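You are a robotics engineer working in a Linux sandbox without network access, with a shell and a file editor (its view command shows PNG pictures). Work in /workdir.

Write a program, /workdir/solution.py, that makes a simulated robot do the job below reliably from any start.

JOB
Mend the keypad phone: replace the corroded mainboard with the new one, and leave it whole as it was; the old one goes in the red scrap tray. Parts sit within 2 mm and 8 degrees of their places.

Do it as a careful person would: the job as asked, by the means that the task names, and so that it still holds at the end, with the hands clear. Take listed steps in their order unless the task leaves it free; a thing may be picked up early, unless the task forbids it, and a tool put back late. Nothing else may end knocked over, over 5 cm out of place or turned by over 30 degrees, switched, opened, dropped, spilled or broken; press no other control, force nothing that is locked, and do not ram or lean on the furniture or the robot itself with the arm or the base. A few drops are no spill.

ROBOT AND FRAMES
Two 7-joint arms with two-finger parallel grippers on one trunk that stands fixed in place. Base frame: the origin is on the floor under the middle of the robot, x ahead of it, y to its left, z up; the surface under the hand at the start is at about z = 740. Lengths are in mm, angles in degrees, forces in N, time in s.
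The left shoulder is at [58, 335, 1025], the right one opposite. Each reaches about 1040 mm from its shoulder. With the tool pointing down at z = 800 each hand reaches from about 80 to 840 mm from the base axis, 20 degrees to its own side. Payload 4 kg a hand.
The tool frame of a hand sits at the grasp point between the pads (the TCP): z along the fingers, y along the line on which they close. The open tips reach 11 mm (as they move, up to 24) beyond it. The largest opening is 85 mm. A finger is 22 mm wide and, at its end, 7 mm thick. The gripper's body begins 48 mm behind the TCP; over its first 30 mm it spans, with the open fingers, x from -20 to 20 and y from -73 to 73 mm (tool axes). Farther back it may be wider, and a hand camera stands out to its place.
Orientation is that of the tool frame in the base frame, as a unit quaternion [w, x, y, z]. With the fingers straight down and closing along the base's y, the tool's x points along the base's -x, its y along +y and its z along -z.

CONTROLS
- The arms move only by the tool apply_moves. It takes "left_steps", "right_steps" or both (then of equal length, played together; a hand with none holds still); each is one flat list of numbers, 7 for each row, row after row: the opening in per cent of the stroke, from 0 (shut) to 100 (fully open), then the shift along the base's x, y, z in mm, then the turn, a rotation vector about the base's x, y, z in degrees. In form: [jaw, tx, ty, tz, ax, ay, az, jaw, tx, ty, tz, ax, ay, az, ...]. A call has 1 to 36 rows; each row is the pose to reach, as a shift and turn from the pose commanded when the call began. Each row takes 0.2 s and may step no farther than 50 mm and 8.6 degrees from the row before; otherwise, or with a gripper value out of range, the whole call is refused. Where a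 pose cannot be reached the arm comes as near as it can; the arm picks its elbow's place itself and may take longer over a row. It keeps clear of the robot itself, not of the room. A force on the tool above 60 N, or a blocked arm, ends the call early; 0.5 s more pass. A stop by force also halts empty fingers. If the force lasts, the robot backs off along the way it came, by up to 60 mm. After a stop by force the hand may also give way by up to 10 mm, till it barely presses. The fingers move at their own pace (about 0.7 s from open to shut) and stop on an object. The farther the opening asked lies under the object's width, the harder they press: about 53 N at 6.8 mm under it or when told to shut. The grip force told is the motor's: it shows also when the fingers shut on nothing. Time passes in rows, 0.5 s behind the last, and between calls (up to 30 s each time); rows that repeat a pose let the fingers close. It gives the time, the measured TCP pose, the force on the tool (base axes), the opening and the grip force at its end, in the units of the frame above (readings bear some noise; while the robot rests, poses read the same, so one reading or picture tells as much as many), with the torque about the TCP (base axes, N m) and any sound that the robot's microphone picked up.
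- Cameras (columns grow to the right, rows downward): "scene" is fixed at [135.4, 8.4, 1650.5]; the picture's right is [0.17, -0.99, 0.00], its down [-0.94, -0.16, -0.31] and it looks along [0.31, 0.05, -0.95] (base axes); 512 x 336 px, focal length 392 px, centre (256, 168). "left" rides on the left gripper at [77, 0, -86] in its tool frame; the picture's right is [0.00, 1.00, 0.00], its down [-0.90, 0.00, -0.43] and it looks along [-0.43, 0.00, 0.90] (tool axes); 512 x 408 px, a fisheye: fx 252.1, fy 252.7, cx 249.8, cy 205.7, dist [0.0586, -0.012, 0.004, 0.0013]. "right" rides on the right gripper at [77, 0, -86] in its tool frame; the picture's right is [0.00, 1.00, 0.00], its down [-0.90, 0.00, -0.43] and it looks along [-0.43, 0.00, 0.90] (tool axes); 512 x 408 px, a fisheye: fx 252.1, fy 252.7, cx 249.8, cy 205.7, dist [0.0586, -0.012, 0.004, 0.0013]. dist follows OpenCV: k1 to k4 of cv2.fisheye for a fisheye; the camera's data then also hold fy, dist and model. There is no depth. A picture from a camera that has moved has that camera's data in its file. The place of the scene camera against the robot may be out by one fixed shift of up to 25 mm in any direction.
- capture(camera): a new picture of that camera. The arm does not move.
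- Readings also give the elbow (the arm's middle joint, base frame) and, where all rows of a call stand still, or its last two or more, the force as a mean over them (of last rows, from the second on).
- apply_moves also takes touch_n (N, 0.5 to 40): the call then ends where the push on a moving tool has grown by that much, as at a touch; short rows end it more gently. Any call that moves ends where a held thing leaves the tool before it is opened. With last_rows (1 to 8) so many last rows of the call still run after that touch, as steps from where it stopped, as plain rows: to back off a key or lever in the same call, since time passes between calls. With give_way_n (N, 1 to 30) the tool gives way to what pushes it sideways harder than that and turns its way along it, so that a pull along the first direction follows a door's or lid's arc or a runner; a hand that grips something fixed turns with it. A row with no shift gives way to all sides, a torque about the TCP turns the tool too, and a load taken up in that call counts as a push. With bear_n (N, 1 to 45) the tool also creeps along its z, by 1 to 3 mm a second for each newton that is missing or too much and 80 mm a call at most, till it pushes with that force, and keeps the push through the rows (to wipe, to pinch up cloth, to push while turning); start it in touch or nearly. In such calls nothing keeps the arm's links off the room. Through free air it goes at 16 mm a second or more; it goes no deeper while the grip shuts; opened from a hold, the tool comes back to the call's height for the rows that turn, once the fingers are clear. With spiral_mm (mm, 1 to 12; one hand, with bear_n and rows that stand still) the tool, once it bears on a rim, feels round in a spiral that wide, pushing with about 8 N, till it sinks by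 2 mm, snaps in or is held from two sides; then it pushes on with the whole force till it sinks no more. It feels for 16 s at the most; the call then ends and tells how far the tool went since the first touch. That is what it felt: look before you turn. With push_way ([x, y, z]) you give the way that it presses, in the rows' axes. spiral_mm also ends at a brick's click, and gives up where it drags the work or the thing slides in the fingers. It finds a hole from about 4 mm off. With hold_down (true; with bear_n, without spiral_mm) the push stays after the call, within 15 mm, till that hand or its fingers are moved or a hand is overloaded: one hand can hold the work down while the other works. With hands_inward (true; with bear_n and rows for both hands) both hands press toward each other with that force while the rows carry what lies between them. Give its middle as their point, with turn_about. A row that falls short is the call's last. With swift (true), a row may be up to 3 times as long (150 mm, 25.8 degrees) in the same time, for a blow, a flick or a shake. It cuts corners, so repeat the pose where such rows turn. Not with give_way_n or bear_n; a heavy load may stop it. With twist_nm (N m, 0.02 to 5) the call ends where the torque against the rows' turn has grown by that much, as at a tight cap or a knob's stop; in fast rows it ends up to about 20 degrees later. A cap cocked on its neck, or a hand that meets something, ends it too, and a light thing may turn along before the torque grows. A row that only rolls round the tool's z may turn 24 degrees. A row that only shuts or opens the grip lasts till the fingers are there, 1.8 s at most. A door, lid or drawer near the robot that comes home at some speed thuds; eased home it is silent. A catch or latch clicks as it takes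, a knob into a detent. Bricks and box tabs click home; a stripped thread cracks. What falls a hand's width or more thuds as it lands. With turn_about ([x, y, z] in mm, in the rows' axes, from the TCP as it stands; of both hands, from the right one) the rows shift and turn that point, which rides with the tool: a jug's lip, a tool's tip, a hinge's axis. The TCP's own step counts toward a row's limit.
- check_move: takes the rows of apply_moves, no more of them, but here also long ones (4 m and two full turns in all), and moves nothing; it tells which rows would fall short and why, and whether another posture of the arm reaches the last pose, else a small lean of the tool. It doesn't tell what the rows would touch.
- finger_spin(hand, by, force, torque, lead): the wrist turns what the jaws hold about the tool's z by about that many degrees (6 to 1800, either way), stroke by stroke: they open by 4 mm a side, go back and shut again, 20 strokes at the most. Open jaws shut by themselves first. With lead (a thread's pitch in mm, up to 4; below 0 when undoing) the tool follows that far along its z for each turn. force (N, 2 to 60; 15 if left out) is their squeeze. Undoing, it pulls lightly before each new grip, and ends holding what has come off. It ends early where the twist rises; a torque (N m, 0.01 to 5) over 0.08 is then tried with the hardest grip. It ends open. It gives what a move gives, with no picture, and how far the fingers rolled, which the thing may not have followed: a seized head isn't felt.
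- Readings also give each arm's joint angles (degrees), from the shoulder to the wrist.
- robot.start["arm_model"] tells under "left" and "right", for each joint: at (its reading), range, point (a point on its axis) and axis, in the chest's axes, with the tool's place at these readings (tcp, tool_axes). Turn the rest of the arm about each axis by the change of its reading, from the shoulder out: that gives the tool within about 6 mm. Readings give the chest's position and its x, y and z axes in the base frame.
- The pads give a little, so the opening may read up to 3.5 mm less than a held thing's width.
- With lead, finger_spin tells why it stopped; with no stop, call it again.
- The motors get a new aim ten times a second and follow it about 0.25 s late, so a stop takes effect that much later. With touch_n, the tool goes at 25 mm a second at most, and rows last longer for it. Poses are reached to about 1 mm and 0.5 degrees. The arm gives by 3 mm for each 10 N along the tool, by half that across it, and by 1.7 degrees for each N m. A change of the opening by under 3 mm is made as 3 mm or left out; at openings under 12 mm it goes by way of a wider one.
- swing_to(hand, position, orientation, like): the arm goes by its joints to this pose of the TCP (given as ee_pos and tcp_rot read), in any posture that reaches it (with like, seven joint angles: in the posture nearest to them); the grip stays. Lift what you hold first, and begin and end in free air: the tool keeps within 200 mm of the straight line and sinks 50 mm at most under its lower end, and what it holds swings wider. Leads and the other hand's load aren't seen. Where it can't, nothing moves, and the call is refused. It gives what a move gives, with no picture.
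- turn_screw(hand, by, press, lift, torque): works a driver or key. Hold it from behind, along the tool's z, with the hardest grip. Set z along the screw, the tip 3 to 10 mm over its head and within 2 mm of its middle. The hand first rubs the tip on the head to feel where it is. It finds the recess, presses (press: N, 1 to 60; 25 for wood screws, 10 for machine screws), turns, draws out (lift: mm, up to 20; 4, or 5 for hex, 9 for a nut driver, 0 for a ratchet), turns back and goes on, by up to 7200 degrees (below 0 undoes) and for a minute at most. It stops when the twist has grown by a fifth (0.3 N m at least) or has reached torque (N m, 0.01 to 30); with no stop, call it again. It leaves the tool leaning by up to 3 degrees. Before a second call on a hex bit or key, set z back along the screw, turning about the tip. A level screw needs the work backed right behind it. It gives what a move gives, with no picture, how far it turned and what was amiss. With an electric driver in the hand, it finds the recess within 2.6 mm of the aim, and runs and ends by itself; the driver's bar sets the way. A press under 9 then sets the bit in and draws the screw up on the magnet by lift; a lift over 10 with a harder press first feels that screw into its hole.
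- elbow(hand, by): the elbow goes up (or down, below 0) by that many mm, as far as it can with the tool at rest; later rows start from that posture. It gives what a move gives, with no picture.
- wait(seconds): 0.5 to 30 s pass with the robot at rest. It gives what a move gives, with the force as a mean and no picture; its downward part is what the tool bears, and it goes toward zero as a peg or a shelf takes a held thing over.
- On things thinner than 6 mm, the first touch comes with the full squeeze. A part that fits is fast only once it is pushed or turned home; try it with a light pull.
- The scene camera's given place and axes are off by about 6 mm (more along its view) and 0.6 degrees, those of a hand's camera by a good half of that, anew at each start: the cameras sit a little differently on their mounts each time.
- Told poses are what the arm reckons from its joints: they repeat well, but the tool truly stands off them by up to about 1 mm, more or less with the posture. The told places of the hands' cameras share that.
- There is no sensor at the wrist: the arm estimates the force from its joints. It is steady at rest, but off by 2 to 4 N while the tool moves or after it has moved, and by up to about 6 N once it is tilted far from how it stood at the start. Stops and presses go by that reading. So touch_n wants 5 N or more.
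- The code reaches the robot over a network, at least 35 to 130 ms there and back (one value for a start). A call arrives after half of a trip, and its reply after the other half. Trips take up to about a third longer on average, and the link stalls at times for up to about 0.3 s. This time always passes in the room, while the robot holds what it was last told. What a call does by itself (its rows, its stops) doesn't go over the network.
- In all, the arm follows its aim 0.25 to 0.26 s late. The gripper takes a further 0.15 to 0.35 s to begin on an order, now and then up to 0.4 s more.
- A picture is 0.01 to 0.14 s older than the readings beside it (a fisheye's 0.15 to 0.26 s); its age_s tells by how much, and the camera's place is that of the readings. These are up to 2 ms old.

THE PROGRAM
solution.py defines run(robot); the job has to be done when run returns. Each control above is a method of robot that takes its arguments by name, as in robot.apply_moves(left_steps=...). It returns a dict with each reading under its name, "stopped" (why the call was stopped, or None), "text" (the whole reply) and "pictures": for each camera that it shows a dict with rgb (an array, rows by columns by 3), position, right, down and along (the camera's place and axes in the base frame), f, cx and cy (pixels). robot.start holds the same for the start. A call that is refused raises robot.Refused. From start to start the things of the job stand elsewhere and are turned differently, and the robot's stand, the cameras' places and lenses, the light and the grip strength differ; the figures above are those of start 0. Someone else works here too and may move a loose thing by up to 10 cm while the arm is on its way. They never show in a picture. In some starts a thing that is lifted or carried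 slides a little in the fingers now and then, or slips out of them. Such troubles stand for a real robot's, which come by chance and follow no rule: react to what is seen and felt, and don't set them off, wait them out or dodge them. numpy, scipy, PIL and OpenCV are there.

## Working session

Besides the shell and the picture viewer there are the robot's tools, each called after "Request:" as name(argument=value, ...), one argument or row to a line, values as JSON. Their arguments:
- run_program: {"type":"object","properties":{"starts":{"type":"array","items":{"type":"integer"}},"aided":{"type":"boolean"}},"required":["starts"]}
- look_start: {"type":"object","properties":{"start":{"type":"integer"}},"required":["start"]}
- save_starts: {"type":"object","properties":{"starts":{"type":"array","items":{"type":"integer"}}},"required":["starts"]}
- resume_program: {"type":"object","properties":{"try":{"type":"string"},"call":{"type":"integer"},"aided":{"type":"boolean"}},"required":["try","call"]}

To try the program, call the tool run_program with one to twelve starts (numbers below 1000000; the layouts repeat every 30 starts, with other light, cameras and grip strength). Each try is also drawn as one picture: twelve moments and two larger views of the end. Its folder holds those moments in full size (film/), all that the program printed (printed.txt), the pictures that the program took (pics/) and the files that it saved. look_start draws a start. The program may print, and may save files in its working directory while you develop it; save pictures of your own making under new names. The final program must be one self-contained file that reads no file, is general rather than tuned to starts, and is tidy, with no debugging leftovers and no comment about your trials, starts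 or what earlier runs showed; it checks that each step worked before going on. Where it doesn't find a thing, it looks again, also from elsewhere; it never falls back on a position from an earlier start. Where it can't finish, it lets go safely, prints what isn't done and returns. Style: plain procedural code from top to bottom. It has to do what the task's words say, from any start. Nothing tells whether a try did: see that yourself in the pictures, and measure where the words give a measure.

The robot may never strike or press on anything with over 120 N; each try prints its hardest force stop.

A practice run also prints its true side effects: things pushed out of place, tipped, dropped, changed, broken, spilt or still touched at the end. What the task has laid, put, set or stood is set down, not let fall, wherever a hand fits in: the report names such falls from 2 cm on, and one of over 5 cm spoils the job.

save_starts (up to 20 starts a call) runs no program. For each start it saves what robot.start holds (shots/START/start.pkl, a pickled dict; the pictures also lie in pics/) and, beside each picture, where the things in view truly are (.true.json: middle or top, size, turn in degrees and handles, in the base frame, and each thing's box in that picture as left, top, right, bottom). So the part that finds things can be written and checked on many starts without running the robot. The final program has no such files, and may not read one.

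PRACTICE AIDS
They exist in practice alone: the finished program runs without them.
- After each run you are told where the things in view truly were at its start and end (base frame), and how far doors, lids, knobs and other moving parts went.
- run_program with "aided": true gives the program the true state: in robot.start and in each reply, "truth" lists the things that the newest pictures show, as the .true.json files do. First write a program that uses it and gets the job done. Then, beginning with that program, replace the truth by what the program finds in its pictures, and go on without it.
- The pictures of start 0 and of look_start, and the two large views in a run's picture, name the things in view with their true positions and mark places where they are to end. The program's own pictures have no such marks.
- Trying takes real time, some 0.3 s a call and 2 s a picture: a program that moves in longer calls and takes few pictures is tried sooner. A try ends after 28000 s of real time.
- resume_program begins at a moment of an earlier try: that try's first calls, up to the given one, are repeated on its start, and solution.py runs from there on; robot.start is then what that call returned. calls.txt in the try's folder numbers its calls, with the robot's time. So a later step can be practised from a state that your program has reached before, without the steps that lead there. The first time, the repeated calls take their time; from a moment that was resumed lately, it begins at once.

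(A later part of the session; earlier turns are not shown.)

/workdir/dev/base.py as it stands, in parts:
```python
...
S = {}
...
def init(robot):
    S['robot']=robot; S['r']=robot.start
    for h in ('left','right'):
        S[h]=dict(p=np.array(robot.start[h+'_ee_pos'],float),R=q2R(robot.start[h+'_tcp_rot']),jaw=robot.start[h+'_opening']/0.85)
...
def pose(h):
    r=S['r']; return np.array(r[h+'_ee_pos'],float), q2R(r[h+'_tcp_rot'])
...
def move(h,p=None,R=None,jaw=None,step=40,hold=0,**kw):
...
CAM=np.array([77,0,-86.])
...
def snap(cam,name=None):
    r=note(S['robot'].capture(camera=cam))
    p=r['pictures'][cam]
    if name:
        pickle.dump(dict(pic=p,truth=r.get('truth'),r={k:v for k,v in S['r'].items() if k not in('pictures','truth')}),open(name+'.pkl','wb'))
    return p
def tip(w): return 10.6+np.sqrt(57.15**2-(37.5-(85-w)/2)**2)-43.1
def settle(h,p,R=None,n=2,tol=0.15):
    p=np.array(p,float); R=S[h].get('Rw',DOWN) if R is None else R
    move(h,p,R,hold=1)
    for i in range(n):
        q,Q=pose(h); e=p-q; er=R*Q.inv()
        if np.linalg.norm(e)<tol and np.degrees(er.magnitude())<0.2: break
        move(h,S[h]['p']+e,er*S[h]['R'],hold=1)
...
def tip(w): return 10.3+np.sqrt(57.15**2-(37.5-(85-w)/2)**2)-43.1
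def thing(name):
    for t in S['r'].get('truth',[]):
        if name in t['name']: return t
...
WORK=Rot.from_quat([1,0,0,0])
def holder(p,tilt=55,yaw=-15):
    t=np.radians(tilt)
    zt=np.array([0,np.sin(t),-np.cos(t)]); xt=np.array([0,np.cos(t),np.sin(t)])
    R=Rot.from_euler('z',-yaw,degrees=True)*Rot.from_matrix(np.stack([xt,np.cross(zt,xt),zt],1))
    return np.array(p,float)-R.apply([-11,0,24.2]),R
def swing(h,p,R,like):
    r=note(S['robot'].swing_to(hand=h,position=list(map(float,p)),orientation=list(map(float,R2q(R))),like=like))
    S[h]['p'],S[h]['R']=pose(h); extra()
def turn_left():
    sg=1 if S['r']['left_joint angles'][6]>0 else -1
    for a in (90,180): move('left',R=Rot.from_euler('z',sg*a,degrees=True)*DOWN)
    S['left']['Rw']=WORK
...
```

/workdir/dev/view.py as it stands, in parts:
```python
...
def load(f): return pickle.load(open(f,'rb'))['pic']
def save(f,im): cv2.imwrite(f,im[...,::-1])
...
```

```bash
cd /workdir; cat > dev/e12.py <<'EOF'
def trial(h,V,x,y,w,zt,s,clear=7):
    move(h,V+[x,y,zt+6+tip(w)],WORK,jaw=(w+clear)/.85,hold=2)
    settle(h,V+[x,y,zt+tip(w)],tol=0.25); p0=pose(h)[0]
    move(h,jaw=(w+s)/.85,hold=3); r=S['r']; p=pose(h)[0]
    print('[y%.1f z%.1f s%d: op %.1f g%.0f dz %.1f dy %.1f]'%(p0[1]-V[1],p0[2]-tip(w),s,r[h+'_opening'],r[h+'_grip_force'],p[2]-p0[2],p[1]-p0[1]),end=' ')
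    move(h,jaw=(w+clear)/.85,hold=3)
def run(robot):
    init(robot); h='left'; S['left']['Rw']=WORK
    V=np.array([430,16.,0])
    move(h,V+[-24,0,830],WORK,jaw=35/.85,hold=2)
    for zt in (767.0,767.6,768.2,768.8):
        for y in (-2,-1,0): trial(h,V,-24,y,28,zt,-3)
        print()
    move(h,V+[-24,0,810]); move(h,V+[47,0,810],jaw=17/.85,hold=2)
    for zt in (768.4,768.9):
        for y in (-2,-1,0): trial(h,V,47,y,10,zt,-3)
        print()
    move(h,V+[47,0,810]); move(h,V+[5,0,810],jaw=53/.85,hold=2)
    for zt in (763.2,764.0,764.8):
        for y in (-2,-1,0): trial(h,V,5,y,46,zt,-3)
        print()
EOF
cat dev/base.py dev/e12.py > solution.py
```

```text
(no output)
```

Request:
resume_program(
  try="013_start7",
  call=128,
)

```text
start 7: the program ran to its end; ended at 374 s after 167 calls; force stops 0; side effects: none; picture: runs/017_start7/film.png
truly, at the start (base frame, mm): new mainboard middle [485.0, -100.0, 756.0], turned -90.0 degrees; front shell middle [430.0, 15.0, 763.0], turned -90.0 degrees; mid frame middle [430.0, 15.0, 769.0], turned -90.0 degrees; battery cover middle [405.0, 15.0, 777.0], turned -90.0 degrees; camera cover middle [467.0, 15.0, 777.0], turned -90.0 degrees; red scrap tray top [385.0, -220.0, 750.0], turned -90.0 degrees; phone vice middle [430.0, 15.0, 754.0], turned -90.0 degrees; grey work board middle [430.0, 15.0, 747.0], turned -90.0 degrees; scrap tray middle [385.0, -220.0, 755.0], turned -90.0 degrees; keypad phone leaflet middle [759.0, 28.0, 873.0], turned -80.0 degrees
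truly, at the end (base frame, mm): new mainboard middle [485.0, -100.0, 756.0], turned -90.0 degrees; shield lid middle [406.0, 16.0, 769.0], turned -90.0 degrees; small camera middle [463.0, 74.0, 751.0], turned 101.0 degrees; slim battery middle [350.0, 245.0, 757.0], turned -90.0 degrees; ringer middle [514.0, 282.0, 760.0], turned -90.0 degrees; front shell middle [430.0, 16.0, 763.0], turned -90.0 degrees; mid frame middle [487.0, 288.0, 752.0], turned -90.0 degrees; battery cover middle [480.0, 210.0, 750.0], turned -90.0 degrees; camera cover middle [480.0, 130.0, 750.0], turned -90.0 degrees; corroded mainboard middle [430.0, 15.0, 768.0], turned -90.0 degrees; red scrap tray top [385.0, -220.0, 750.0], turned -90.0 degrees; phone vice middle [430.0, 16.0, 754.0], turned -90.0 degrees; grey work board middle [430.0, 15.0, 747.0], turned -90.0 degrees; scrap tray middle [385.0, -220.0, 755.0], turned -90.0 degrees; keypad phone leaflet middle [759.0, 28.0, 873.0], turned -80.0 degrees
[y-2.1 z766.9 s-3: op 28.0 g17 dz 0.6 dy 1.0] [y-0.8 z767.0 s-3: op 28.0 g17 dz 0.6 dy -0.1] [y1.4 z767.2 s-3: op 28.0 g16 dz 0.4 dy -1.1] 
[y-2.4 z767.6 s-3: op 28.0 g16 dz 0.2 dy 1.1] [y-1.5 z767.1 s-3: op 28.0 g17 dz 0.5 dy 0.5] [y-0.2 z766.9 s-3: op 28.0 g16 dz 0.8 dy -0.1] 
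[y-2.5 z768.8 s-3: op 25.2 g1 dz 1.5 dy 0.4] [y0.0 z768.1 s-3: op 24.8 g0 dz 2.0 dy -1.2] [y-0.9 z768.5 s-3: op 24.8 g0 dz 1.8 dy -1.2] 
[y-1.8 z768.7 s-3: op 24.8 g1 dz 1.3 dy 0.0] [y-1.4 z769.0 s-3: op 25.6 g0 dz 1.3 dy 0.5] [y0.0 z768.4 s-3: op 28.0 g17 dz 0.1 dy 0.1] 
[y-1.8 z768.1 s-3: op 8.8 g38 dz 1.4 dy 0.7] [y-1.6 z768.2 s-3: op 7.2 g4 dz 2.4 dy 0.4] [y0.0 z767.6 s-3: op 10.0 g34 dz 0.3 dy 0.1] 
[y-2.6 z768.9 s-3: op 8.0 g1 dz 0.9 dy 0.7] [y-1.3 z768.9 s-3: op 7.2 g3 dz 1.1 dy 0.2] [y0.5 z769.0 s-3: op 8.0 g0 dz 0.8 dy -0.2] 
[y-2.1 z762.8 s-3: op 46.0 g17 dz 0.4 dy 1.1] [y-0.8 z762.6 s-3: op 46.0 g17 dz 0.5 dy -0.2] [y0.5 z763.2 s-3: op 46.0 g16 dz 0.5 dy -0.9] 
[y-1.9 z764.4 s-3: op 43.2 g0 dz 0.2 dy 0.1] [y-1.1 z764.4 s-3: op 46.0 g17 dz -0.3 dy 0.3] [y-0.4 z763.6 s-3: op 46.0 g16 dz 0.4 dy 0.1] 
[y-1.7 z764.5 s-3: op 43.2 g1 dz 0.6 dy 0.0] [y-0.6 z764.7 s-3: op 44.0 g0 dz 0.6 dy -0.2] [y-0.2 z764.8 s-3: op 43.2 g1 dz 1.6 dy 1.0]
```

```bash
cd /workdir; cat > dev/e13.py <<'EOF'
def run(robot):
    init(robot); h='left'
    V=np.array(thing('phone vice')['centre'],float); V[2]=0
    p,R=holder(V+[10,-46,758]); swing('right',p+[0,-130,110],R,[5,40,0,105,-60,68,143])
    turn_left()
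    for k,(yaw,cx,cy,z) in enumerate([(0,0,0,960),(0,45,0,845),(0,-20,0,845),(70,0,0,960),(70,35,10,850),(-70,-35,-10,850),(-70,0,0,960)]):
        R=Rot.from_euler('z',yaw,degrees=True)*WORK
        c=R.apply(CAM); move(h,V+[cx-c[0],cy-c[1],z],R,hold=1); snap(h,f'cal{k}')
    move(h,V+[0,0,830],WORK,hold=2)
    w=78; move(h,V+[0,0,758+tip(w)+4],jaw=w/.85,hold=2)
    for i in range(2):
        move(h,V+[0,0,758+tip(w)-5],step=0.8,touch_n=6); r=S['r']; print('plate',pose(h)[0][2]-tip(r['left_opening']),r['left_opening'],r['left_wrist_force'])
        move(h,V+[0,0,758+tip(w)+4])
    move(h,V+[0,0,830],hold=1)
    log=[]
    rng=np.random.default_rng(0)
    for d in [[0,0,-1]]*6+[[0,0,1]]*4+[[0,.3,0]]*6+[[0,-.3,0]]*6+[[.3,0,0]]*6+[[-.3,0,0]]*6+[[0,0,0]]*2+[[0,0,-6],[0,0,6]]*4:
        move(h,S[h]['p']+d,hold=1); log.append(np.r_[d,pose(h)[0]-S[h]['p'],(pose(h)[1]*WORK.inv()).as_rotvec(degrees=True)])
    np.save('log.npy',log)
EOF
cat dev/base.py dev/e13.py > solution.py
```

```text
(no output)
```

Request:
run_program(
  starts=[0,12,25],
  aided=true,
)

```text
start 0: the program ran to its end; ended at 79 s after 68 calls; force stops 0; side effects: none; picture: runs/018_start0/film.png
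truly, at the start (base frame, mm): new mainboard middle [485.0, 0.0, 756.0], turned -90.0 degrees; front shell middle [430.0, 115.0, 763.0], turned -90.0 degrees; mid frame middle [430.0, 115.0, 769.0], turned -90.0 degrees; battery cover middle [405.0, 115.0, 777.0], turned -90.0 degrees; camera cover middle [467.0, 115.0, 777.0], turned -90.0 degrees; red scrap tray top [385.0, -120.0, 750.0], turned -90.0 degrees; scrap tray middle [385.0, -120.0, 755.0], turned -90.0 degrees; phone vice middle [430.0, 115.0, 754.0], turned -90.0 degrees; grey work board middle [430.0, 115.0, 747.0], turned -90.0 degrees; keypad phone leaflet middle [722.0, 77.0, 873.0], turned -95.0 degrees
truly, at the end (base frame, mm): new mainboard middle [485.0, 0.0, 756.0], turned -90.0 degrees; front shell middle [430.0, 115.0, 763.0], turned -90.0 degrees; mid frame middle [430.0, 115.0, 769.0], turned -90.0 degrees; battery cover middle [405.0, 115.0, 777.0], turned -90.0 degrees; camera cover middle [467.0, 115.0, 777.0], turned -90.0 degrees; red scrap tray top [385.0, -120.0, 750.0], turned -90.0 degrees; phone vice middle [430.0, 115.0, 754.0], turned -90.0 degrees; grey work board middle [430.0, 115.0, 747.0], turned -90.0 degrees; scrap tray middle [385.0, -120.0, 755.0], turned -90.0 degrees; keypad phone leaflet middle [722.0, 77.0, 873.0], turned -95.0 degrees
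plate 758.4126382065967 78.4 [-0.5, -0.9, 2.8]
plate 758.2126382065968 78.4 [-0.5, -1.3, 1.7]

start 12: the program ran to its end; ended at 82 s after 68 calls; force stops 0; side effects: none; picture: runs/018_start12/film.png
truly, at the start (base frame, mm): new mainboard middle [435.0, 0.0, 756.0], turned -90.0 degrees; front shell middle [380.0, 115.0, 763.0], turned -90.0 degrees; mid frame middle [380.0, 115.0, 769.0], turned -90.0 degrees; battery cover middle [355.0, 115.0, 777.0], turned -90.0 degrees; camera cover middle [417.0, 115.0, 777.0], turned -90.0 degrees; red scrap tray top [335.0, -120.0, 750.0], turned -90.0 degrees; keypad phone leaflet middle [696.0, 161.0, 873.0], turned -87.0 degrees; phone vice middle [380.0, 115.0, 754.0], turned -90.0 degrees; grey work board middle [380.0, 115.0, 747.0], turned -90.0 degrees; scrap tray middle [335.0, -120.0, 755.0], turned -90.0 degrees
truly, at the end (base frame, mm): new mainboard middle [435.0, 0.0, 756.0], turned -90.0 degrees; front shell middle [380.0, 115.0, 763.0], turned -90.0 degrees; mid frame middle [380.0, 115.0, 769.0], turned -90.0 degrees; battery cover middle [355.0, 115.0, 777.0], turned -90.0 degrees; camera cover middle [417.0, 115.0, 777.0], turned -90.0 degrees; red scrap tray top [335.0, -120.0, 750.0], turned -90.0 degrees; phone vice middle [380.0, 115.0, 754.0], turned -90.0 degrees; grey work board middle [380.0, 115.0, 747.0], turned -90.0 degrees; scrap tray middle [335.0, -120.0, 755.0], turned -90.0 degrees; keypad phone leaflet middle [696.0, 161.0, 873.0], turned -87.0 degrees
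plate 758.5753341528823 78.3 [0.8, -0.7, 2.9]
plate 758.3753341528823 78.3 [0.5, 0.3, 2.3]

start 25: the program ran to its end; ended at 82 s after 68 calls; force stops 0; side effects: none; picture: runs/018_start25/film.png
truly, at the start (base frame, mm): new mainboard middle [535.0, 50.0, 756.0], turned -90.0 degrees; front shell middle [480.0, 165.0, 763.0], turned -90.0 degrees; mid frame middle [480.0, 165.0, 769.0], turned -90.0 degrees; battery cover middle [455.0, 165.0, 777.0], turned -90.0 degrees; camera cover middle [517.0, 165.0, 777.0], turned -90.0 degrees; red scrap tray top [435.0, -70.0, 750.0], turned -90.0 degrees; scrap tray middle [435.0, -70.0, 755.0], turned -90.0 degrees; phone vice middle [480.0, 165.0, 754.0], turned -90.0 degrees; grey work board middle [480.0, 165.0, 747.0], turned -90.0 degrees; keypad phone leaflet middle [761.0, 168.0, 873.0], turned -86.0 degrees
truly, at the end (base frame, mm): new mainboard middle [535.0, 50.0, 756.0], turned -90.0 degrees; front shell middle [480.0, 165.0, 763.0], turned -90.0 degrees; mid frame middle [480.0, 165.0, 769.0], turned -90.0 degrees; battery cover middle [455.0, 165.0, 777.0], turned -90.0 degrees; camera cover middle [517.0, 165.0, 777.0], turned -90.0 degrees; red scrap tray top [435.0, -70.0, 750.0], turned -90.0 degrees; phone vice middle [480.0, 165.0, 754.0], turned -90.0 degrees; grey work board middle [480.0, 165.0, 747.0], turned -90.0 degrees; scrap tray middle [435.0, -70.0, 755.0], turned -90.0 degrees; keypad phone leaflet middle [761.0, 168.0, 873.0], turned -86.0 degrees
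plate 758.3126382065967 78.4 [-0.6, 0.2, 1.8]
plate 758.2126382065968 78.4 [-1.1, 0.1, 1.2]
```

```bash
cd /workdir; ls; ls dev; ls runs; cat dev/base.py; cat dev/view.py
```

```text
dev
pics
runs
shots
solution.py
start0
base.py
e1.py
e10.py
e11.py
e12.py
e13.py
e2.py
e3.py
e4.py
e5.py
e6.py
e7.py
e8.py
e9.py
kin.py
view.py
003_start0
004_start0
005_start0
006_start0
007_start0
008_start0
009_start1
009_start7
010_start0
011_start0
012_start0
012_start1
012_start7
013_start1
013_start7
014_start7
015_start7
016_start7
017_start7
018_start0
018_start12
018_start25
import numpy as np, cv2, pickle
from scipy.spatial.transform import Rotation as Rot
S = {}
def q2R(q): return Rot.from_quat([q[1],q[2],q[3],q[0]])
def R2q(R):
    q=R.as_quat(); return [q[3],q[0],q[1],q[2]]
DOWN = q2R([0,0,1,0])
def init(robot):
    S['robot']=robot; S['r']=robot.start
    for h in ('left','right'):
        S[h]=dict(p=np.array(robot.start[h+'_ee_pos'],float),R=q2R(robot.start[h+'_tcp_rot']),jaw=robot.start[h+'_opening']/0.85)
def note(r):
    S['r']={**S['r'],**r}; return r
def pose(h):
    r=S['r']; return np.array(r[h+'_ee_pos'],float), q2R(r[h+'_tcp_rot'])
def brief(h,tag=''):
    r=S['r']
    print(tag, 't',r['time_s'], 'p',r[h+'_ee_pos'],'q',r[h+'_tcp_rot'],'F',r[h+'_wrist_force'],'T',r[h+'_wrist_torque'],'op',r[h+'_opening'],'g',r[h+'_grip_force'],'stop',(r['stopped'] or '')[:18], flush=True)
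def move(h,p=None,R=None,jaw=None,step=40,hold=0,**kw):
    c=S[h]
    p=c['p'] if p is None else np.array(p,float); R=c['R'] if R is None else R
    jaw=c['jaw'] if jaw is None else jaw
    d=p-c['p']; rv=(R*c['R'].inv()).as_rotvec(degrees=True)
    n=int(max(1,np.ceil(np.linalg.norm(d)/step),np.ceil(np.linalg.norm(rv)/8)))
    if n+hold>36:
        f=30/n
        move(h,c['p']+d*f,Rot.from_rotvec(rv*f,degrees=True)*c['R'],jaw,step,**kw)
        return move(h,p,R,jaw,step,hold,**kw)
    rows=[]
    for i in list(range(1,n+1))+[n]*hold: rows+= [float(min(100,max(0,jaw)))]+list(map(float,d*i/n))+list(map(float,rv*i/n))
    r=note(S['robot'].apply_moves(**{h+'_steps':rows},**kw))
    c['jaw']=jaw
    if r['stopped'] : c['p'],c['R']=pose(h)
    else: c['p'],c['R']=p,R
    return r
CAM=np.array([77,0,-86.])
def cam_pose(target, direction, dist, right=(0,1,0), off=0):
    # tool pose that puts the hand camera at dist from target, looking along direction
    a=np.array(direction,float); a/=np.linalg.norm(a)
    r=np.array(right,float); r-=a*(r@a); r/=np.linalg.norm(r)
    d=np.cross(a,r)
    M=np.stack([r,d,a],1)
    Ct=np.array([[0,1,0],[-0.9025,0,-0.4308],[-0.4308,0,0.9025]]).T
    R=Rot.from_matrix(M)*Rot.from_euler('x',-off,degrees=True)*Rot.from_matrix(Ct).inv()
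    pc=np.array(target)-a*dist
    return pc-R.apply(CAM),R
def snap(cam,name=None):
    r=note(S['robot'].capture(camera=cam))
    p=r['pictures'][cam]
    if name:
        pickle.dump(dict(pic=p,truth=r.get('truth'),r={k:v for k,v in S['r'].items() if k not in('pictures','truth')}),open(name+'.pkl','wb'))
    return p
def tip(w): return 10.6+np.sqrt(57.15**2-(37.5-(85-w)/2)**2)-43.1
def settle(h,p,R=None,n=2,tol=0.15):
    p=np.array(p,float); R=S[h].get('Rw',DOWN) if R is None else R
    move(h,p,R,hold=1)
    for i in range(n):
        q,Q=pose(h); e=p-q; er=R*Q.inv()
        if np.linalg.norm(e)<tol and np.degrees(er.magnitude())<0.2: break
        move(h,S[h]['p']+e,er*S[h]['R'],hold=1)
def show(names=None):
    if S.get('quiet'): return
    for t in S['r'].get('truth',[]):
        if t['name'] in ('red scrap tray','scrap tray','phone vice','grey work board','keypad phone leaflet'): continue
        if names is None or any(n in t['name'] for n in names): print('    ',t['name'],t['centre'],t['size'],t['yaw'],t['tilt'],t['foot_top_z'],{k:v for k,v in t.items() if k not in('name','centre','size','yaw','tilt','foot_top_z','box')})
def extra():
    t=S['r']['text'].split('\n')
    x=[l[:260] for l in t if not l.startswith(('left','right','chest','time_s','hardest','stops so'))]
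    if x: print('   TEXT',x)
def tip(w): return 10.3+np.sqrt(57.15**2-(37.5-(85-w)/2)**2)-43.1
def thing(name):
    for t in S['r'].get('truth',[]):
        if name in t['name']: return t
def survey(h,tag,V=(430,115)):
    move(h,[V[0]+35,V[1],850],DOWN,jaw=100,hold=2); snap(h,tag+'_a'); show()
    p,R=cam_pose([V[0],V[1],770],(0,0.6,-1),150,off=12)
    move(h,p,R,hold=2); snap(h,tag+'_b')
    p,R=cam_pose([V[0],V[1],770],(0,0,-1),150,off=8)
    move(h,p,R,hold=2); snap(h,tag+'_c')
    move(h,[V[0]+35,V[1],850],DOWN)
def take(h,x,y,w,ztip,tag,clear=8,squeeze=6,up=8):
    move(h,[x,y,830],DOWN,jaw=(w+clear)/.85,hold=1)
    z=ztip+tip(w)
    move(h,[x,y,z+8],hold=1)
    settle(h,[x,y,z]); brief(h,tag+' at'); 
    move(h,jaw=max(0,w-squeeze)/.85,hold=5); brief(h,'grip'); extra(); snap(h,tag+'_grip')
    for i in range(up):
        move(h,S[h]['p']+[0,0,1.5],hold=1); print('up',pose(h)[0][2],S['r'][h+'_wrist_force'][2],end=' | '); extra()
    move(h,[x,y,840],hold=1); snap(h,tag+'_held'); show()
    return z
def put(h,x,y,z,w,tag):
    move(h,[x,y,840]); move(h,[x,y,z+4],hold=1)
    move(h,[x,y,z-4],step=1,touch_n=5); brief(h,tag+' put, expected %.1f'%z)
    move(h,jaw=(w+8)/.85,hold=3); 
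    move(h,[x,y,840],hold=1); snap(h,tag+'_put'); show()
def holder_pose(x,y,z,tilt=55):
    t=np.radians(tilt)
    zt=np.array([0,np.sin(t),-np.cos(t)]); xt=np.array([0,np.cos(t),np.sin(t)])
    R=Rot.from_matrix(np.stack([xt,np.cross(zt,xt),zt],1))
    return np.array([x,y,z])-R.apply([-11,0,24.2]),R
WORK=Rot.from_quat([1,0,0,0])
def holder(p,tilt=55,yaw=-15):
    t=np.radians(tilt)
    zt=np.array([0,np.sin(t),-np.cos(t)]); xt=np.array([0,np.cos(t),np.sin(t)])
    R=Rot.from_euler('z',-yaw,degrees=True)*Rot.from_matrix(np.stack([xt,np.cross(zt,xt),zt],1))
    return np.array(p,float)-R.apply([-11,0,24.2]),R
def swing(h,p,R,like):
    r=note(S['robot'].swing_to(hand=h,position=list(map(float,p)),orientation=list(map(float,R2q(R))),like=like))
    S[h]['p'],S[h]['R']=pose(h); extra()
def turn_left():
    sg=1 if S['r']['left_joint angles'][6]>0 else -1
    for a in (90,180): move('left',R=Rot.from_euler('z',sg*a,degrees=True)*DOWN)
    S['left']['Rw']=WORK
def hold_on(V,dx):
    p,R=holder(V+[dx,-46,758])
    move('right',p+[0,-35,25],R,jaw=0); move('right',p+[0,0,4],R,step=15,hold=1)
    r=note(S['robot'].apply_moves(right_steps=[0,0,0,0,0,0,0]*8,bear_n=18,push_way=[0,0,-1],hold_down=True)); brief('right','hold'); extra()
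    S['right']['p']=pose('right')[0]-[0,0,5]
def hold_off(V):
    p,R=holder(V+[10,-46,758]); S['right']['p'],S['right']['R']=pose('right')
    move('right',S['right']['p']+[0,-10,20],step=10); move('right',p+[0,-110,110],R)
def survey(h,tag,V):
    move(h,V+[-20,0,830],WORK,jaw=100,hold=2); snap(h,tag+'_a')
    p,R=cam_pose(V+[0,0,770],(0,-0.6,-1),140,right=(0,-1,0),off=10)
    move(h,p,R,hold=2); snap(h,tag+'_b')
    move(h,V+[-30,0,850],WORK)
def take(h,V,x,w,ztip,tag,dx=None,clear=8,squeeze=6,up=14,y=0):
    move(h,V+[x,y,830],WORK,jaw=(w+clear)/.85,hold=1)
    z=ztip+tip(w)
    move(h,V+[x,y,z+8],hold=1)
    settle(h,V+[x,y,z])
    move(h,jaw=max(0,w-squeeze)/.85,hold=5); brief(h,tag+' grip'); extra(); snap(h,tag+'_grip')
    if dx is not None: hold_on(V,dx)
    for i in range(up):
        move(h,S[h]['p']+[0,0,1.0],hold=1); print('%.1f %.0f'%(pose(h)[0][2]-z,S['r'][h+'_wrist_force'][2]),end=' | '); extra()
        if pose(h)[0][2]>z+3 and S['r'][h+'_wrist_force'][2]>-4: break
    move(h,V+[x,y,840],hold=1); snap(h,tag+'_held')
    if dx is not None: hold_off(V)
    return z
def put(h,V,x,y,z,w,tag):
    move(h,V+[x,y,840],WORK); move(h,V+[x,y,z+4],hold=1)
    move(h,V+[x,y,z-4],step=1,touch_n=5); print(tag,'put expected %.1f'%z,pose(h)[0])
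    move(h,jaw=(w+8)/.85,hold=3); 
    move(h,V+[x,y,840],hold=1); snap(h,tag+'_put')
def heard():
    return [l for l in S['r']['text'].split('\n') if l.startswith('heard')]
def hold_on(V,dx,n=15):
    p,R=holder(V+[dx,-46,758],yaw=-15 if dx>0 else 5)
    move('right',p+[0,-35,25],R,jaw=0); move('right',p+[0,0,3],R,step=15,hold=1)
    f0=S['r']['right_wrist_force']
    r=note(S['robot'].apply_moves(right_steps=[0,0,0,0,0,0,0]*8,bear_n=n,push_way=[0,0.15,-1],hold_down=True)); print('hold',f0,r['right_wrist_force'],(pose('right')[0]-p).round(1),'left',r['left_wrist_force']); extra()
def pull(h,steps,held):
    z=pose(h)[0][2]; f0=S['r'][h+'_wrist_force'][2]; fm=0; c=S[h]['p'].copy()
    for i in range(steps):
        move(h,S[h]['p']+[0,0,1.0 if i<3 else 0.5],hold=2); f=f0-S['r'][h+'_mean force'][2]; dz=pose(h)[0][2]-z
        if heard() or (dz>2 and f<4): print('free at cmd %.1f last force %.1f'%(S[h]['p'][2]-c[2],fm),heard()); return True
        fm=f
        if dz>1 and f>6 and not held: print('vice lifts at %.1f'%f); move(h,c,step=2,hold=1); return False
    print('stuck',fm,dz)
def take(h,V,x,w,ztip,tag,dx=None,clear=8,squeeze=6,y=0):
    move(h,V+[x,y,830],WORK,jaw=(w+clear)/.85,hold=1)
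    z=ztip+tip(w)
    move(h,V+[x,y,z+8],hold=1)
    settle(h,V+[x,y,z])
    move(h,jaw=max(0,w-squeeze)/.85,hold=5); print(tag,end=' '); snap(h,tag+'_grip')
    held=not pull(h,16,False)
    if held: hold_on(V,dx); pull(h,30,True)
    move(h,V+[x,y,840],hold=1); snap(h,tag+'_held')
    if held: hold_off(V)
    return z
def put(h,V,x,y,z,w,tag):
    move(h,V+[x,y,840],WORK); move(h,V+[x,y,z+4],hold=1)
    move(h,V+[x,y,z-4],step=1,touch_n=5)
    move(h,jaw=(w+8)/.85,hold=3); 
    move(h,V+[x,y,840],hold=1); snap(h,tag+'_put')
def present(V,w,tag):
    h='left'
    P=V+[10,-30,960]
    move(h,V+[10,60,960+tip(w)],Rot.from_euler('z',90,degrees=True)*WORK)
    move(h,P+[0,0,tip(w)],hold=3); snap('right',tag+'_side')
    move(h,P+[0,0,tip(w)+35],hold=3); snap('right',tag+'_under')
    move(h,V+[10,90,980]); move(h,V+[10,90,900],WORK)
import sys, pickle, numpy as np, cv2
def project(pic, P):
    P=np.asarray(P,float)-pic['position']
    x,y,z=P@pic['right'],P@pic['down'],P@pic['along']
    if pic.get('model')=='fisheye':
        r=np.hypot(x,y)+1e-9; t=np.arctan2(r,z); k=pic['dist']; t2=t*t
        td=t*(1+t2*(k[0]+t2*(k[1]+t2*(k[2]+t2*k[3]))))
        return np.stack([pic['cx']+pic['f']*td*x/r, pic['cy']+pic['fy']*td*y/r],-1)
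    return np.stack([pic['cx']+pic['f']*x/z, pic['cy']+pic['f']*y/z],-1)
def plane(pic,c,u,v,w,h,s):
    a=(np.arange(int(w*s))+.5)/s-w/2; b=(np.arange(int(h*s))+.5)/s-h/2
    P=np.array(c,float)+a[None,:,None]*np.array(u)+b[:,None,None]*np.array(v)
    m=project(pic,P).astype(np.float32)
    return cv2.remap(pic['rgb'],m[...,0],m[...,1],cv2.INTER_CUBIC)
def load(f): return pickle.load(open(f,'rb'))['pic']
def save(f,im): cv2.imwrite(f,im[...,::-1])
def tile(ims,n):
    h=max(i.shape[0] for i in ims); w=max(i.shape[1] for i in ims)
    ims=[np.pad(i,((0,h-i.shape[0]),(0,w-i.shape[1]),(0,0))) for i in ims]
    while len(ims)%n: ims.append(np.zeros_like(ims[0]))
    return np.vstack([np.hstack(ims[i:i+n]) for i in range(0,len(ims),n)])
def up(im,s): return cv2.resize(im,None,fx=s,fy=s,interpolation=cv2.INTER_CUBIC)
def top(pic,c,w,h,s,grid=0):
    # x up, y to the left
    im=plane(pic,c,(0,-1,0),(-1,0,0),w,h,s)
    if grid:
        im=im.copy()
        for y in np.arange(np.ceil((c[1]-w/2)/grid)*grid,c[1]+w/2,grid):
            u=int(round((c[1]+w/2-y)*s-.5)); cv2.line(im,(u,0),(u,8),(255,255,0),1); cv2.putText(im,f'{y:.0f}',(u-10,20),0,0.35,(255,255,0))
            for x in np.arange(np.ceil((c[0]-h/2)/grid)*grid,c[0]+h/2,grid):
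                v=int(round((c[0]+h/2-x)*s-.5)); cv2.circle(im,(u,v),1,(255,0,0),-1)
        for x in np.arange(np.ceil((c[0]-h/2)/grid)*grid,c[0]+h/2,grid):
            v=int(round((c[0]+h/2-x)*s-.5)); cv2.putText(im,f'{x:.0f}',(2,v+4),0,0.35,(255,255,0))
    return im
```

View /workdir/start0/pics/000_scene.png

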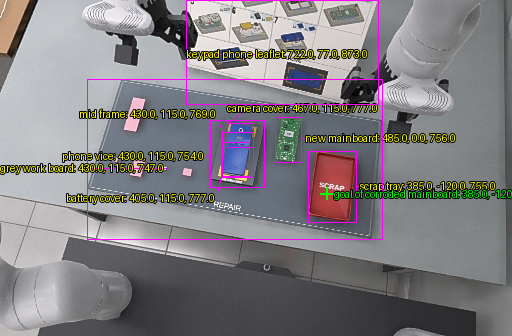

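```bash
cd /workdir; cat dev/e13.py; python3 -c "
import numpy as np
np.set_printoptions(precision=2,suppress=True,linewidth=200)
for s in (0,12,25):
    L=np.load(f'runs/018_start{s}/log.npy'); print(s); print(L)
"
```

```text
def run(robot):
    init(robot); h='left'
    V=np.array(thing('phone vice')['centre'],float); V[2]=0
    p,R=holder(V+[10,-46,758]); swing('right',p+[0,-130,110],R,[5,40,0,105,-60,68,143])
    turn_left()
    for k,(yaw,cx,cy,z) in enumerate([(0,0,0,960),(0,45,0,845),(0,-20,0,845),(70,0,0,960),(70,35,10,850),(-70,-35,-10,850),(-70,0,0,960)]):
        R=Rot.from_euler('z',yaw,degrees=True)*WORK
        c=R.apply(CAM); move(h,V+[cx-c[0],cy-c[1],z],R,hold=1); snap(h,f'cal{k}')
    move(h,V+[0,0,830],WORK,hold=2)
    w=78; move(h,V+[0,0,758+tip(w)+4],jaw=w/.85,hold=2)
    for i in range(2):
        move(h,V+[0,0,758+tip(w)-5],step=0.8,touch_n=6); r=S['r']; print('plate',pose(h)[0][2]-tip(r['left_opening']),r['left_opening'],r['left_wrist_force'])
        move(h,V+[0,0,758+tip(w)+4])
    move(h,V+[0,0,830],hold=1)
    log=[]
    rng=np.random.default_rng(0)
    for d in [[0,0,-1]]*6+[[0,0,1]]*4+[[0,.3,0]]*6+[[0,-.3,0]]*6+[[.3,0,0]]*6+[[-.3,0,0]]*6+[[0,0,0]]*2+[[0,0,-6],[0,0,6]]*4:
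        move(h,S[h]['p']+d,hold=1); log.append(np.r_[d,pose(h)[0]-S[h]['p'],(pose(h)[1]*WORK.inv()).as_rotvec(degrees=True)])
    np.save('log.npy',log)
0
[[ 0.    0.   -1.   -0.2  -0.2  -0.1   0.11  0.   -0.11]
 [ 0.    0.   -1.   -0.3  -0.5  -0.1   0.11  0.   -0.11]
 [ 0.    0.   -1.   -0.4  -0.3  -0.1   0.11  0.   -0.11]
 [ 0.    0.   -1.   -0.4  -0.4  -0.3   0.11  0.   -0.11]
 [ 0.    0.   -1.   -0.6  -0.1  -0.2   0.11  0.   -0.11]
 [ 0.    0.   -1.   -0.5  -0.4  -0.2   0.11  0.   -0.11]
 [ 0.    0.    1.   -0.5  -0.2  -0.1   0.11  0.   -0.11]
 [ 0.    0.    1.   -0.3  -0.4   0.    0.11  0.   -0.11]
 [ 0.    0.    1.   -0.3  -0.5   0.    0.11  0.   -0.11]
 [ 0.    0.    1.   -0.4  -0.5  -0.1   0.11  0.   -0.11]
 [ 0.    0.3   0.   -0.5  -0.7  -0.2   0.11  0.   -0.11]
 [ 0.    0.3   0.   -0.7   0.2  -0.1   0.11  0.   -0.11]
 [ 0.    0.3   0.   -0.6  -0.1  -0.1   0.11  0.   -0.11]
 [ 0.    0.3   0.   -0.7  -0.4  -0.1   0.11  0.   -0.11]
 [ 0.    0.3   0.   -0.6  -0.7  -0.1   0.11  0.   -0.11]
 [ 0.    0.3   0.   -0.7  -0.1   0.2   0.11  0.   -0.11]
 [ 0.   -0.3   0.   -0.7   0.1   0.1   0.11  0.   -0.11]
 [ 0.   -0.3   0.   -0.5  -0.6   0.1   0.11  0.   -0.11]
 [ 0.   -0.3   0.   -0.5  -0.2   0.1   0.11  0.   -0.11]
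 [ 0.   -0.3   0.   -0.5   0.    0.1   0.11  0.   -0.11]
 [ 0.   -0.3   0.   -0.5   0.3   0.1   0.11  0.   -0.11]
 [ 0.   -0.3   0.   -0.2  -0.4  -0.1   0.11  0.   -0.11]
 [ 0.3   0.    0.   -0.5  -0.3  -0.1   0.11  0.   -0.11]
 [ 0.3   0.    0.   -0.1  -0.1  -0.1   0.11  0.   -0.11]
 [ 0.3   0.    0.   -0.4  -0.1  -0.1   0.11  0.   -0.11]
 [ 0.3   0.    0.   -0.7  -0.1  -0.1   0.11  0.   -0.11]
 [ 0.3   0.    0.    0.2   0.   -0.1   0.11  0.   -0.11]
 [ 0.3   0.    0.   -0.1  -0.1  -0.1   0.11  0.   -0.11]
 [-0.3   0.    0.    0.2  -0.1  -0.1   0.11  0.   -0.11]
 [-0.3   0.    0.    0.5  -0.1  -0.1   0.11  0.   -0.11]
 [-0.3   0.    0.   -0.3  -0.3  -0.1   0.11  0.   -0.11]
 [-0.3   0.    0.    0.   -0.2  -0.2   0.11  0.   -0.11]
 [-0.3   0.    0.    0.3  -0.3  -0.2   0.11  0.   -0.11]
 [-0.3   0.    0.   -0.5  -0.5   0.    0.11  0.   -0.11]
 [ 0.    0.    0.   -0.5  -0.5  -0.1   0.11  0.   -0.11]
 [ 0.    0.    0.   -0.5  -0.5  -0.1   0.11  0.   -0.11]
 [ 0.    0.   -6.   -0.5   0.1   0.    0.11  0.   -0.11]
 [ 0.    0.    6.   -0.5  -0.2  -0.4   0.11 -0.11 -0.11]
 [ 0.    0.   -6.    0.3  -0.2   0.2   0.11  0.   -0.11]
 [ 0.    0.    6.    0.   -0.1  -0.4   0.11 -0.11 -0.11]
 [ 0.    0.   -6.   -0.2   0.1  -0.1   0.11  0.   -0.11]
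 [ 0.    0.    6.   -0.2  -0.4  -0.1   0.11 -0.11 -0.11]
 [ 0.    0.   -6.   -0.4  -0.2  -0.5   0.11  0.   -0.11]
 [ 0.    0.    6.   -0.6   0.   -0.3   0.11 -0.11 -0.11]]
12
[[ 0.    0.   -1.    0.    0.6  -0.2   0.    0.    0.11]
 [ 0.    0.   -1.   -0.1   0.5  -0.3   0.    0.    0.11]
 [ 0.    0.   -1.   -0.1   0.5  -0.2   0.    0.    0.11]
 [ 0.    0.   -1.   -0.1   0.6  -0.2   0.    0.    0.11]
 [ 0.    0.   -1.   -0.1   0.5  -0.4   0.    0.    0.11]
 [ 0.    0.   -1.   -0.3   0.5  -0.5   0.    0.    0.11]
 [ 0.    0.    1.   -0.1   0.5  -0.4   0.   -0.11  0.11]
 [ 0.    0.    1.    0.    0.5  -0.3   0.   -0.11  0.11]
 [ 0.    0.    1.    0.    0.6   0.    0.   -0.11  0.11]
 [ 0.    0.    1.    0.1   0.7  -0.2   0.   -0.11  0.11]
 [ 0.    0.3   0.    0.1   0.4  -0.3   0.    0.    0.11]
 [ 0.    0.3   0.    0.1   0.1  -0.2   0.   -0.11  0.11]
 [ 0.    0.3   0.    0.6   0.5  -0.4   0.    0.    0.11]
 [ 0.    0.3   0.   -0.2   0.8  -0.2   0.   -0.11  0.11]
 [ 0.    0.3   0.   -0.3   0.4  -0.3   0.   -0.11  0.11]
 [ 0.    0.3   0.   -0.3   0.1  -0.3   0.   -0.11  0.11]
 [ 0.   -0.3   0.   -0.3   0.4  -0.3   0.   -0.11  0.11]
 [ 0.   -0.3   0.   -0.3   0.7  -0.3   0.   -0.11  0.11]
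 [ 0.   -0.3   0.   -0.3   1.   -0.3   0.   -0.11  0.11]
 [ 0.   -0.3   0.    0.7   0.8  -0.4   0.    0.    0.11]
 [ 0.   -0.3   0.   -0.1   0.2  -0.4   0.   -0.11  0.11]
 [ 0.   -0.3   0.   -0.1   0.5  -0.4   0.   -0.11  0.11]
 [ 0.3   0.    0.   -0.4   0.5  -0.4   0.    0.    0.11]
 [ 0.3   0.    0.   -0.7   0.5  -0.4   0.   -0.11  0.11]
 [ 0.3   0.    0.   -0.2   0.5  -0.1   0.    0.    0.11]
 [ 0.3   0.    0.   -0.4   0.5   0.    0.   -0.11  0.11]
 [ 0.3   0.    0.   -0.7   0.5  -0.1   0.    0.    0.11]
 [ 0.3   0.    0.    0.3   1.   -0.1   0.    0.    0.11]
 [-0.3   0.    0.    0.6   1.   -0.1   0.   -0.11  0.11]
 [-0.3   0.    0.   -0.6   0.6  -0.1   0.   -0.11  0.11]
 [-0.3   0.    0.   -0.3   0.6  -0.2   0.    0.    0.11]
 [-0.3   0.    0.    0.    0.6  -0.2   0.   -0.11  0.11]
 [-0.3   0.    0.    0.3   0.6  -0.2   0.   -0.11  0.11]
 [-0.3   0.    0.    0.1   0.9  -0.2   0.   -0.11  0.11]
 [ 0.    0.    0.    0.2   0.5  -0.3   0.    0.    0.11]
 [ 0.    0.    0.    0.2   0.5  -0.3   0.   -0.11  0.11]
 [ 0.    0.   -6.   -0.5   0.2  -0.2   0.    0.    0.  ]
 [ 0.    0.    6.   -0.1   0.4  -0.2   0.   -0.11  0.11]
 [ 0.    0.   -6.    0.3   0.3  -0.4   0.    0.    0.11]
 [ 0.    0.    6.    0.1   0.3  -0.3   0.   -0.11  0.11]
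 [ 0.    0.   -6.   -0.1   0.5  -0.4   0.    0.    0.11]
 [ 0.    0.    6.   -0.1   0.5  -0.2   0.   -0.11  0.11]
 [ 0.    0.   -6.   -0.2   0.7  -0.2   0.    0.    0.11]
 [ 0.    0.    6.   -0.1   0.5  -0.6   0.   -0.11  0.11]]
25
[[ 0.    0.   -1.   -0.3  -0.4  -0.5  -0.11 -0.11  0.  ]
 [ 0.    0.   -1.   -0.3  -0.2  -0.7  -0.11 -0.11  0.  ]
 [ 0.    0.   -1.   -0.5  -0.2  -0.8  -0.11 -0.11  0.  ]
 [ 0.    0.   -1.   -0.4  -0.3  -0.8  -0.11 -0.11  0.  ]
 [ 0.    0.   -1.   -0.4  -0.2  -0.7  -0.11 -0.11  0.  ]
 [ 0.    0.   -1.   -0.5  -0.3  -0.7  -0.11 -0.11  0.  ]
 [ 0.    0.    1.   -0.5  -0.3  -0.6  -0.11 -0.11  0.  ]
 [ 0.    0.    1.   -0.5  -0.4  -0.7  -0.11 -0.11  0.  ]
 [ 0.    0.    1.   -0.5  -0.1  -0.5  -0.11 -0.11  0.  ]
 [ 0.    0.    1.   -0.4  -0.3  -0.7  -0.11 -0.11  0.  ]
 [ 0.    0.3   0.   -0.5  -0.6  -0.8  -0.11 -0.11  0.  ]
 [ 0.    0.3   0.   -0.5  -0.9  -0.8  -0.11 -0.11  0.  ]
 [ 0.    0.3   0.    0.4  -0.5  -0.4  -0.11 -0.11  0.  ]
 [ 0.    0.3   0.    0.3  -0.9  -0.4  -0.11 -0.11  0.  ]
 [ 0.    0.3   0.   -0.3  -0.4  -0.6  -0.11 -0.11  0.  ]
 [ 0.    0.3   0.   -0.3  -0.8  -0.7  -0.11 -0.11  0.  ]
 [ 0.   -0.3   0.   -0.3  -0.5  -0.7  -0.11 -0.11  0.  ]
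 [ 0.   -0.3   0.   -0.3  -0.2  -0.7  -0.11 -0.11  0.  ]
 [ 0.   -0.3   0.    0.2  -0.5  -0.6  -0.11 -0.11  0.  ]
 [ 0.   -0.3   0.    0.2  -0.2  -0.6  -0.11 -0.11  0.  ]
 [ 0.   -0.3   0.   -0.5  -0.7  -0.4  -0.11 -0.11  0.  ]
 [ 0.   -0.3   0.   -0.5  -0.4  -0.5  -0.11 -0.11  0.  ]
 [ 0.3   0.    0.   -0.8  -0.4  -0.5  -0.11 -0.11  0.  ]
 [ 0.3   0.    0.   -0.6  -0.6  -0.4  -0.11 -0.11  0.  ]
 [ 0.3   0.    0.   -1.   -0.6  -0.4  -0.11 -0.11  0.  ]
 [ 0.3   0.    0.   -0.4  -0.6  -0.2  -0.11 -0.11  0.  ]
 [ 0.3   0.    0.   -0.6  -0.6  -0.1  -0.11 -0.11  0.  ]
 [ 0.3   0.    0.   -0.9  -0.6  -0.2  -0.11 -0.11  0.  ]
 [-0.3   0.    0.   -0.6  -0.6  -0.1  -0.11 -0.11  0.  ]
 [-0.3   0.    0.   -0.3  -0.6  -0.1  -0.11 -0.11  0.  ]
 [-0.3   0.    0.   -0.   -0.6  -0.2  -0.11 -0.11  0.  ]
 [-0.3   0.    0.    0.3  -0.6  -0.1  -0.11 -0.11  0.  ]
 [-0.3   0.    0.    0.1  -0.3  -0.1  -0.11 -0.11  0.  ]
 [-0.3   0.    0.    0.3  -0.3  -0.4  -0.11 -0.11  0.  ]
 [ 0.    0.    0.    0.3  -0.3  -0.3  -0.11 -0.11  0.  ]
 [ 0.    0.    0.    0.3  -0.3  -0.3  -0.11 -0.11  0.  ]
 [ 0.    0.   -6.   -0.4   0.   -0.3  -0.11 -0.11  0.  ]
 [ 0.    0.    6.    0.1  -0.6   0.   -0.11 -0.11  0.  ]
 [ 0.    0.   -6.   -0.1  -0.1  -0.7  -0.11 -0.11  0.  ]
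 [ 0.    0.    6.    0.   -0.4  -0.2  -0.11 -0.11  0.  ]
 [ 0.    0.   -6.   -0.5  -0.9  -0.4  -0.11 -0.11  0.  ]
 [ 0.    0.    6.   -0.3  -0.4  -0.4  -0.11 -0.11  0.  ]
 [ 0.    0.   -6.   -0.1  -0.5  -0.5  -0.11 -0.11  0.  ]
 [ 0.    0.    6.   -0.4  -0.5  -0.2  -0.11 -0.11  0.  ]]
```

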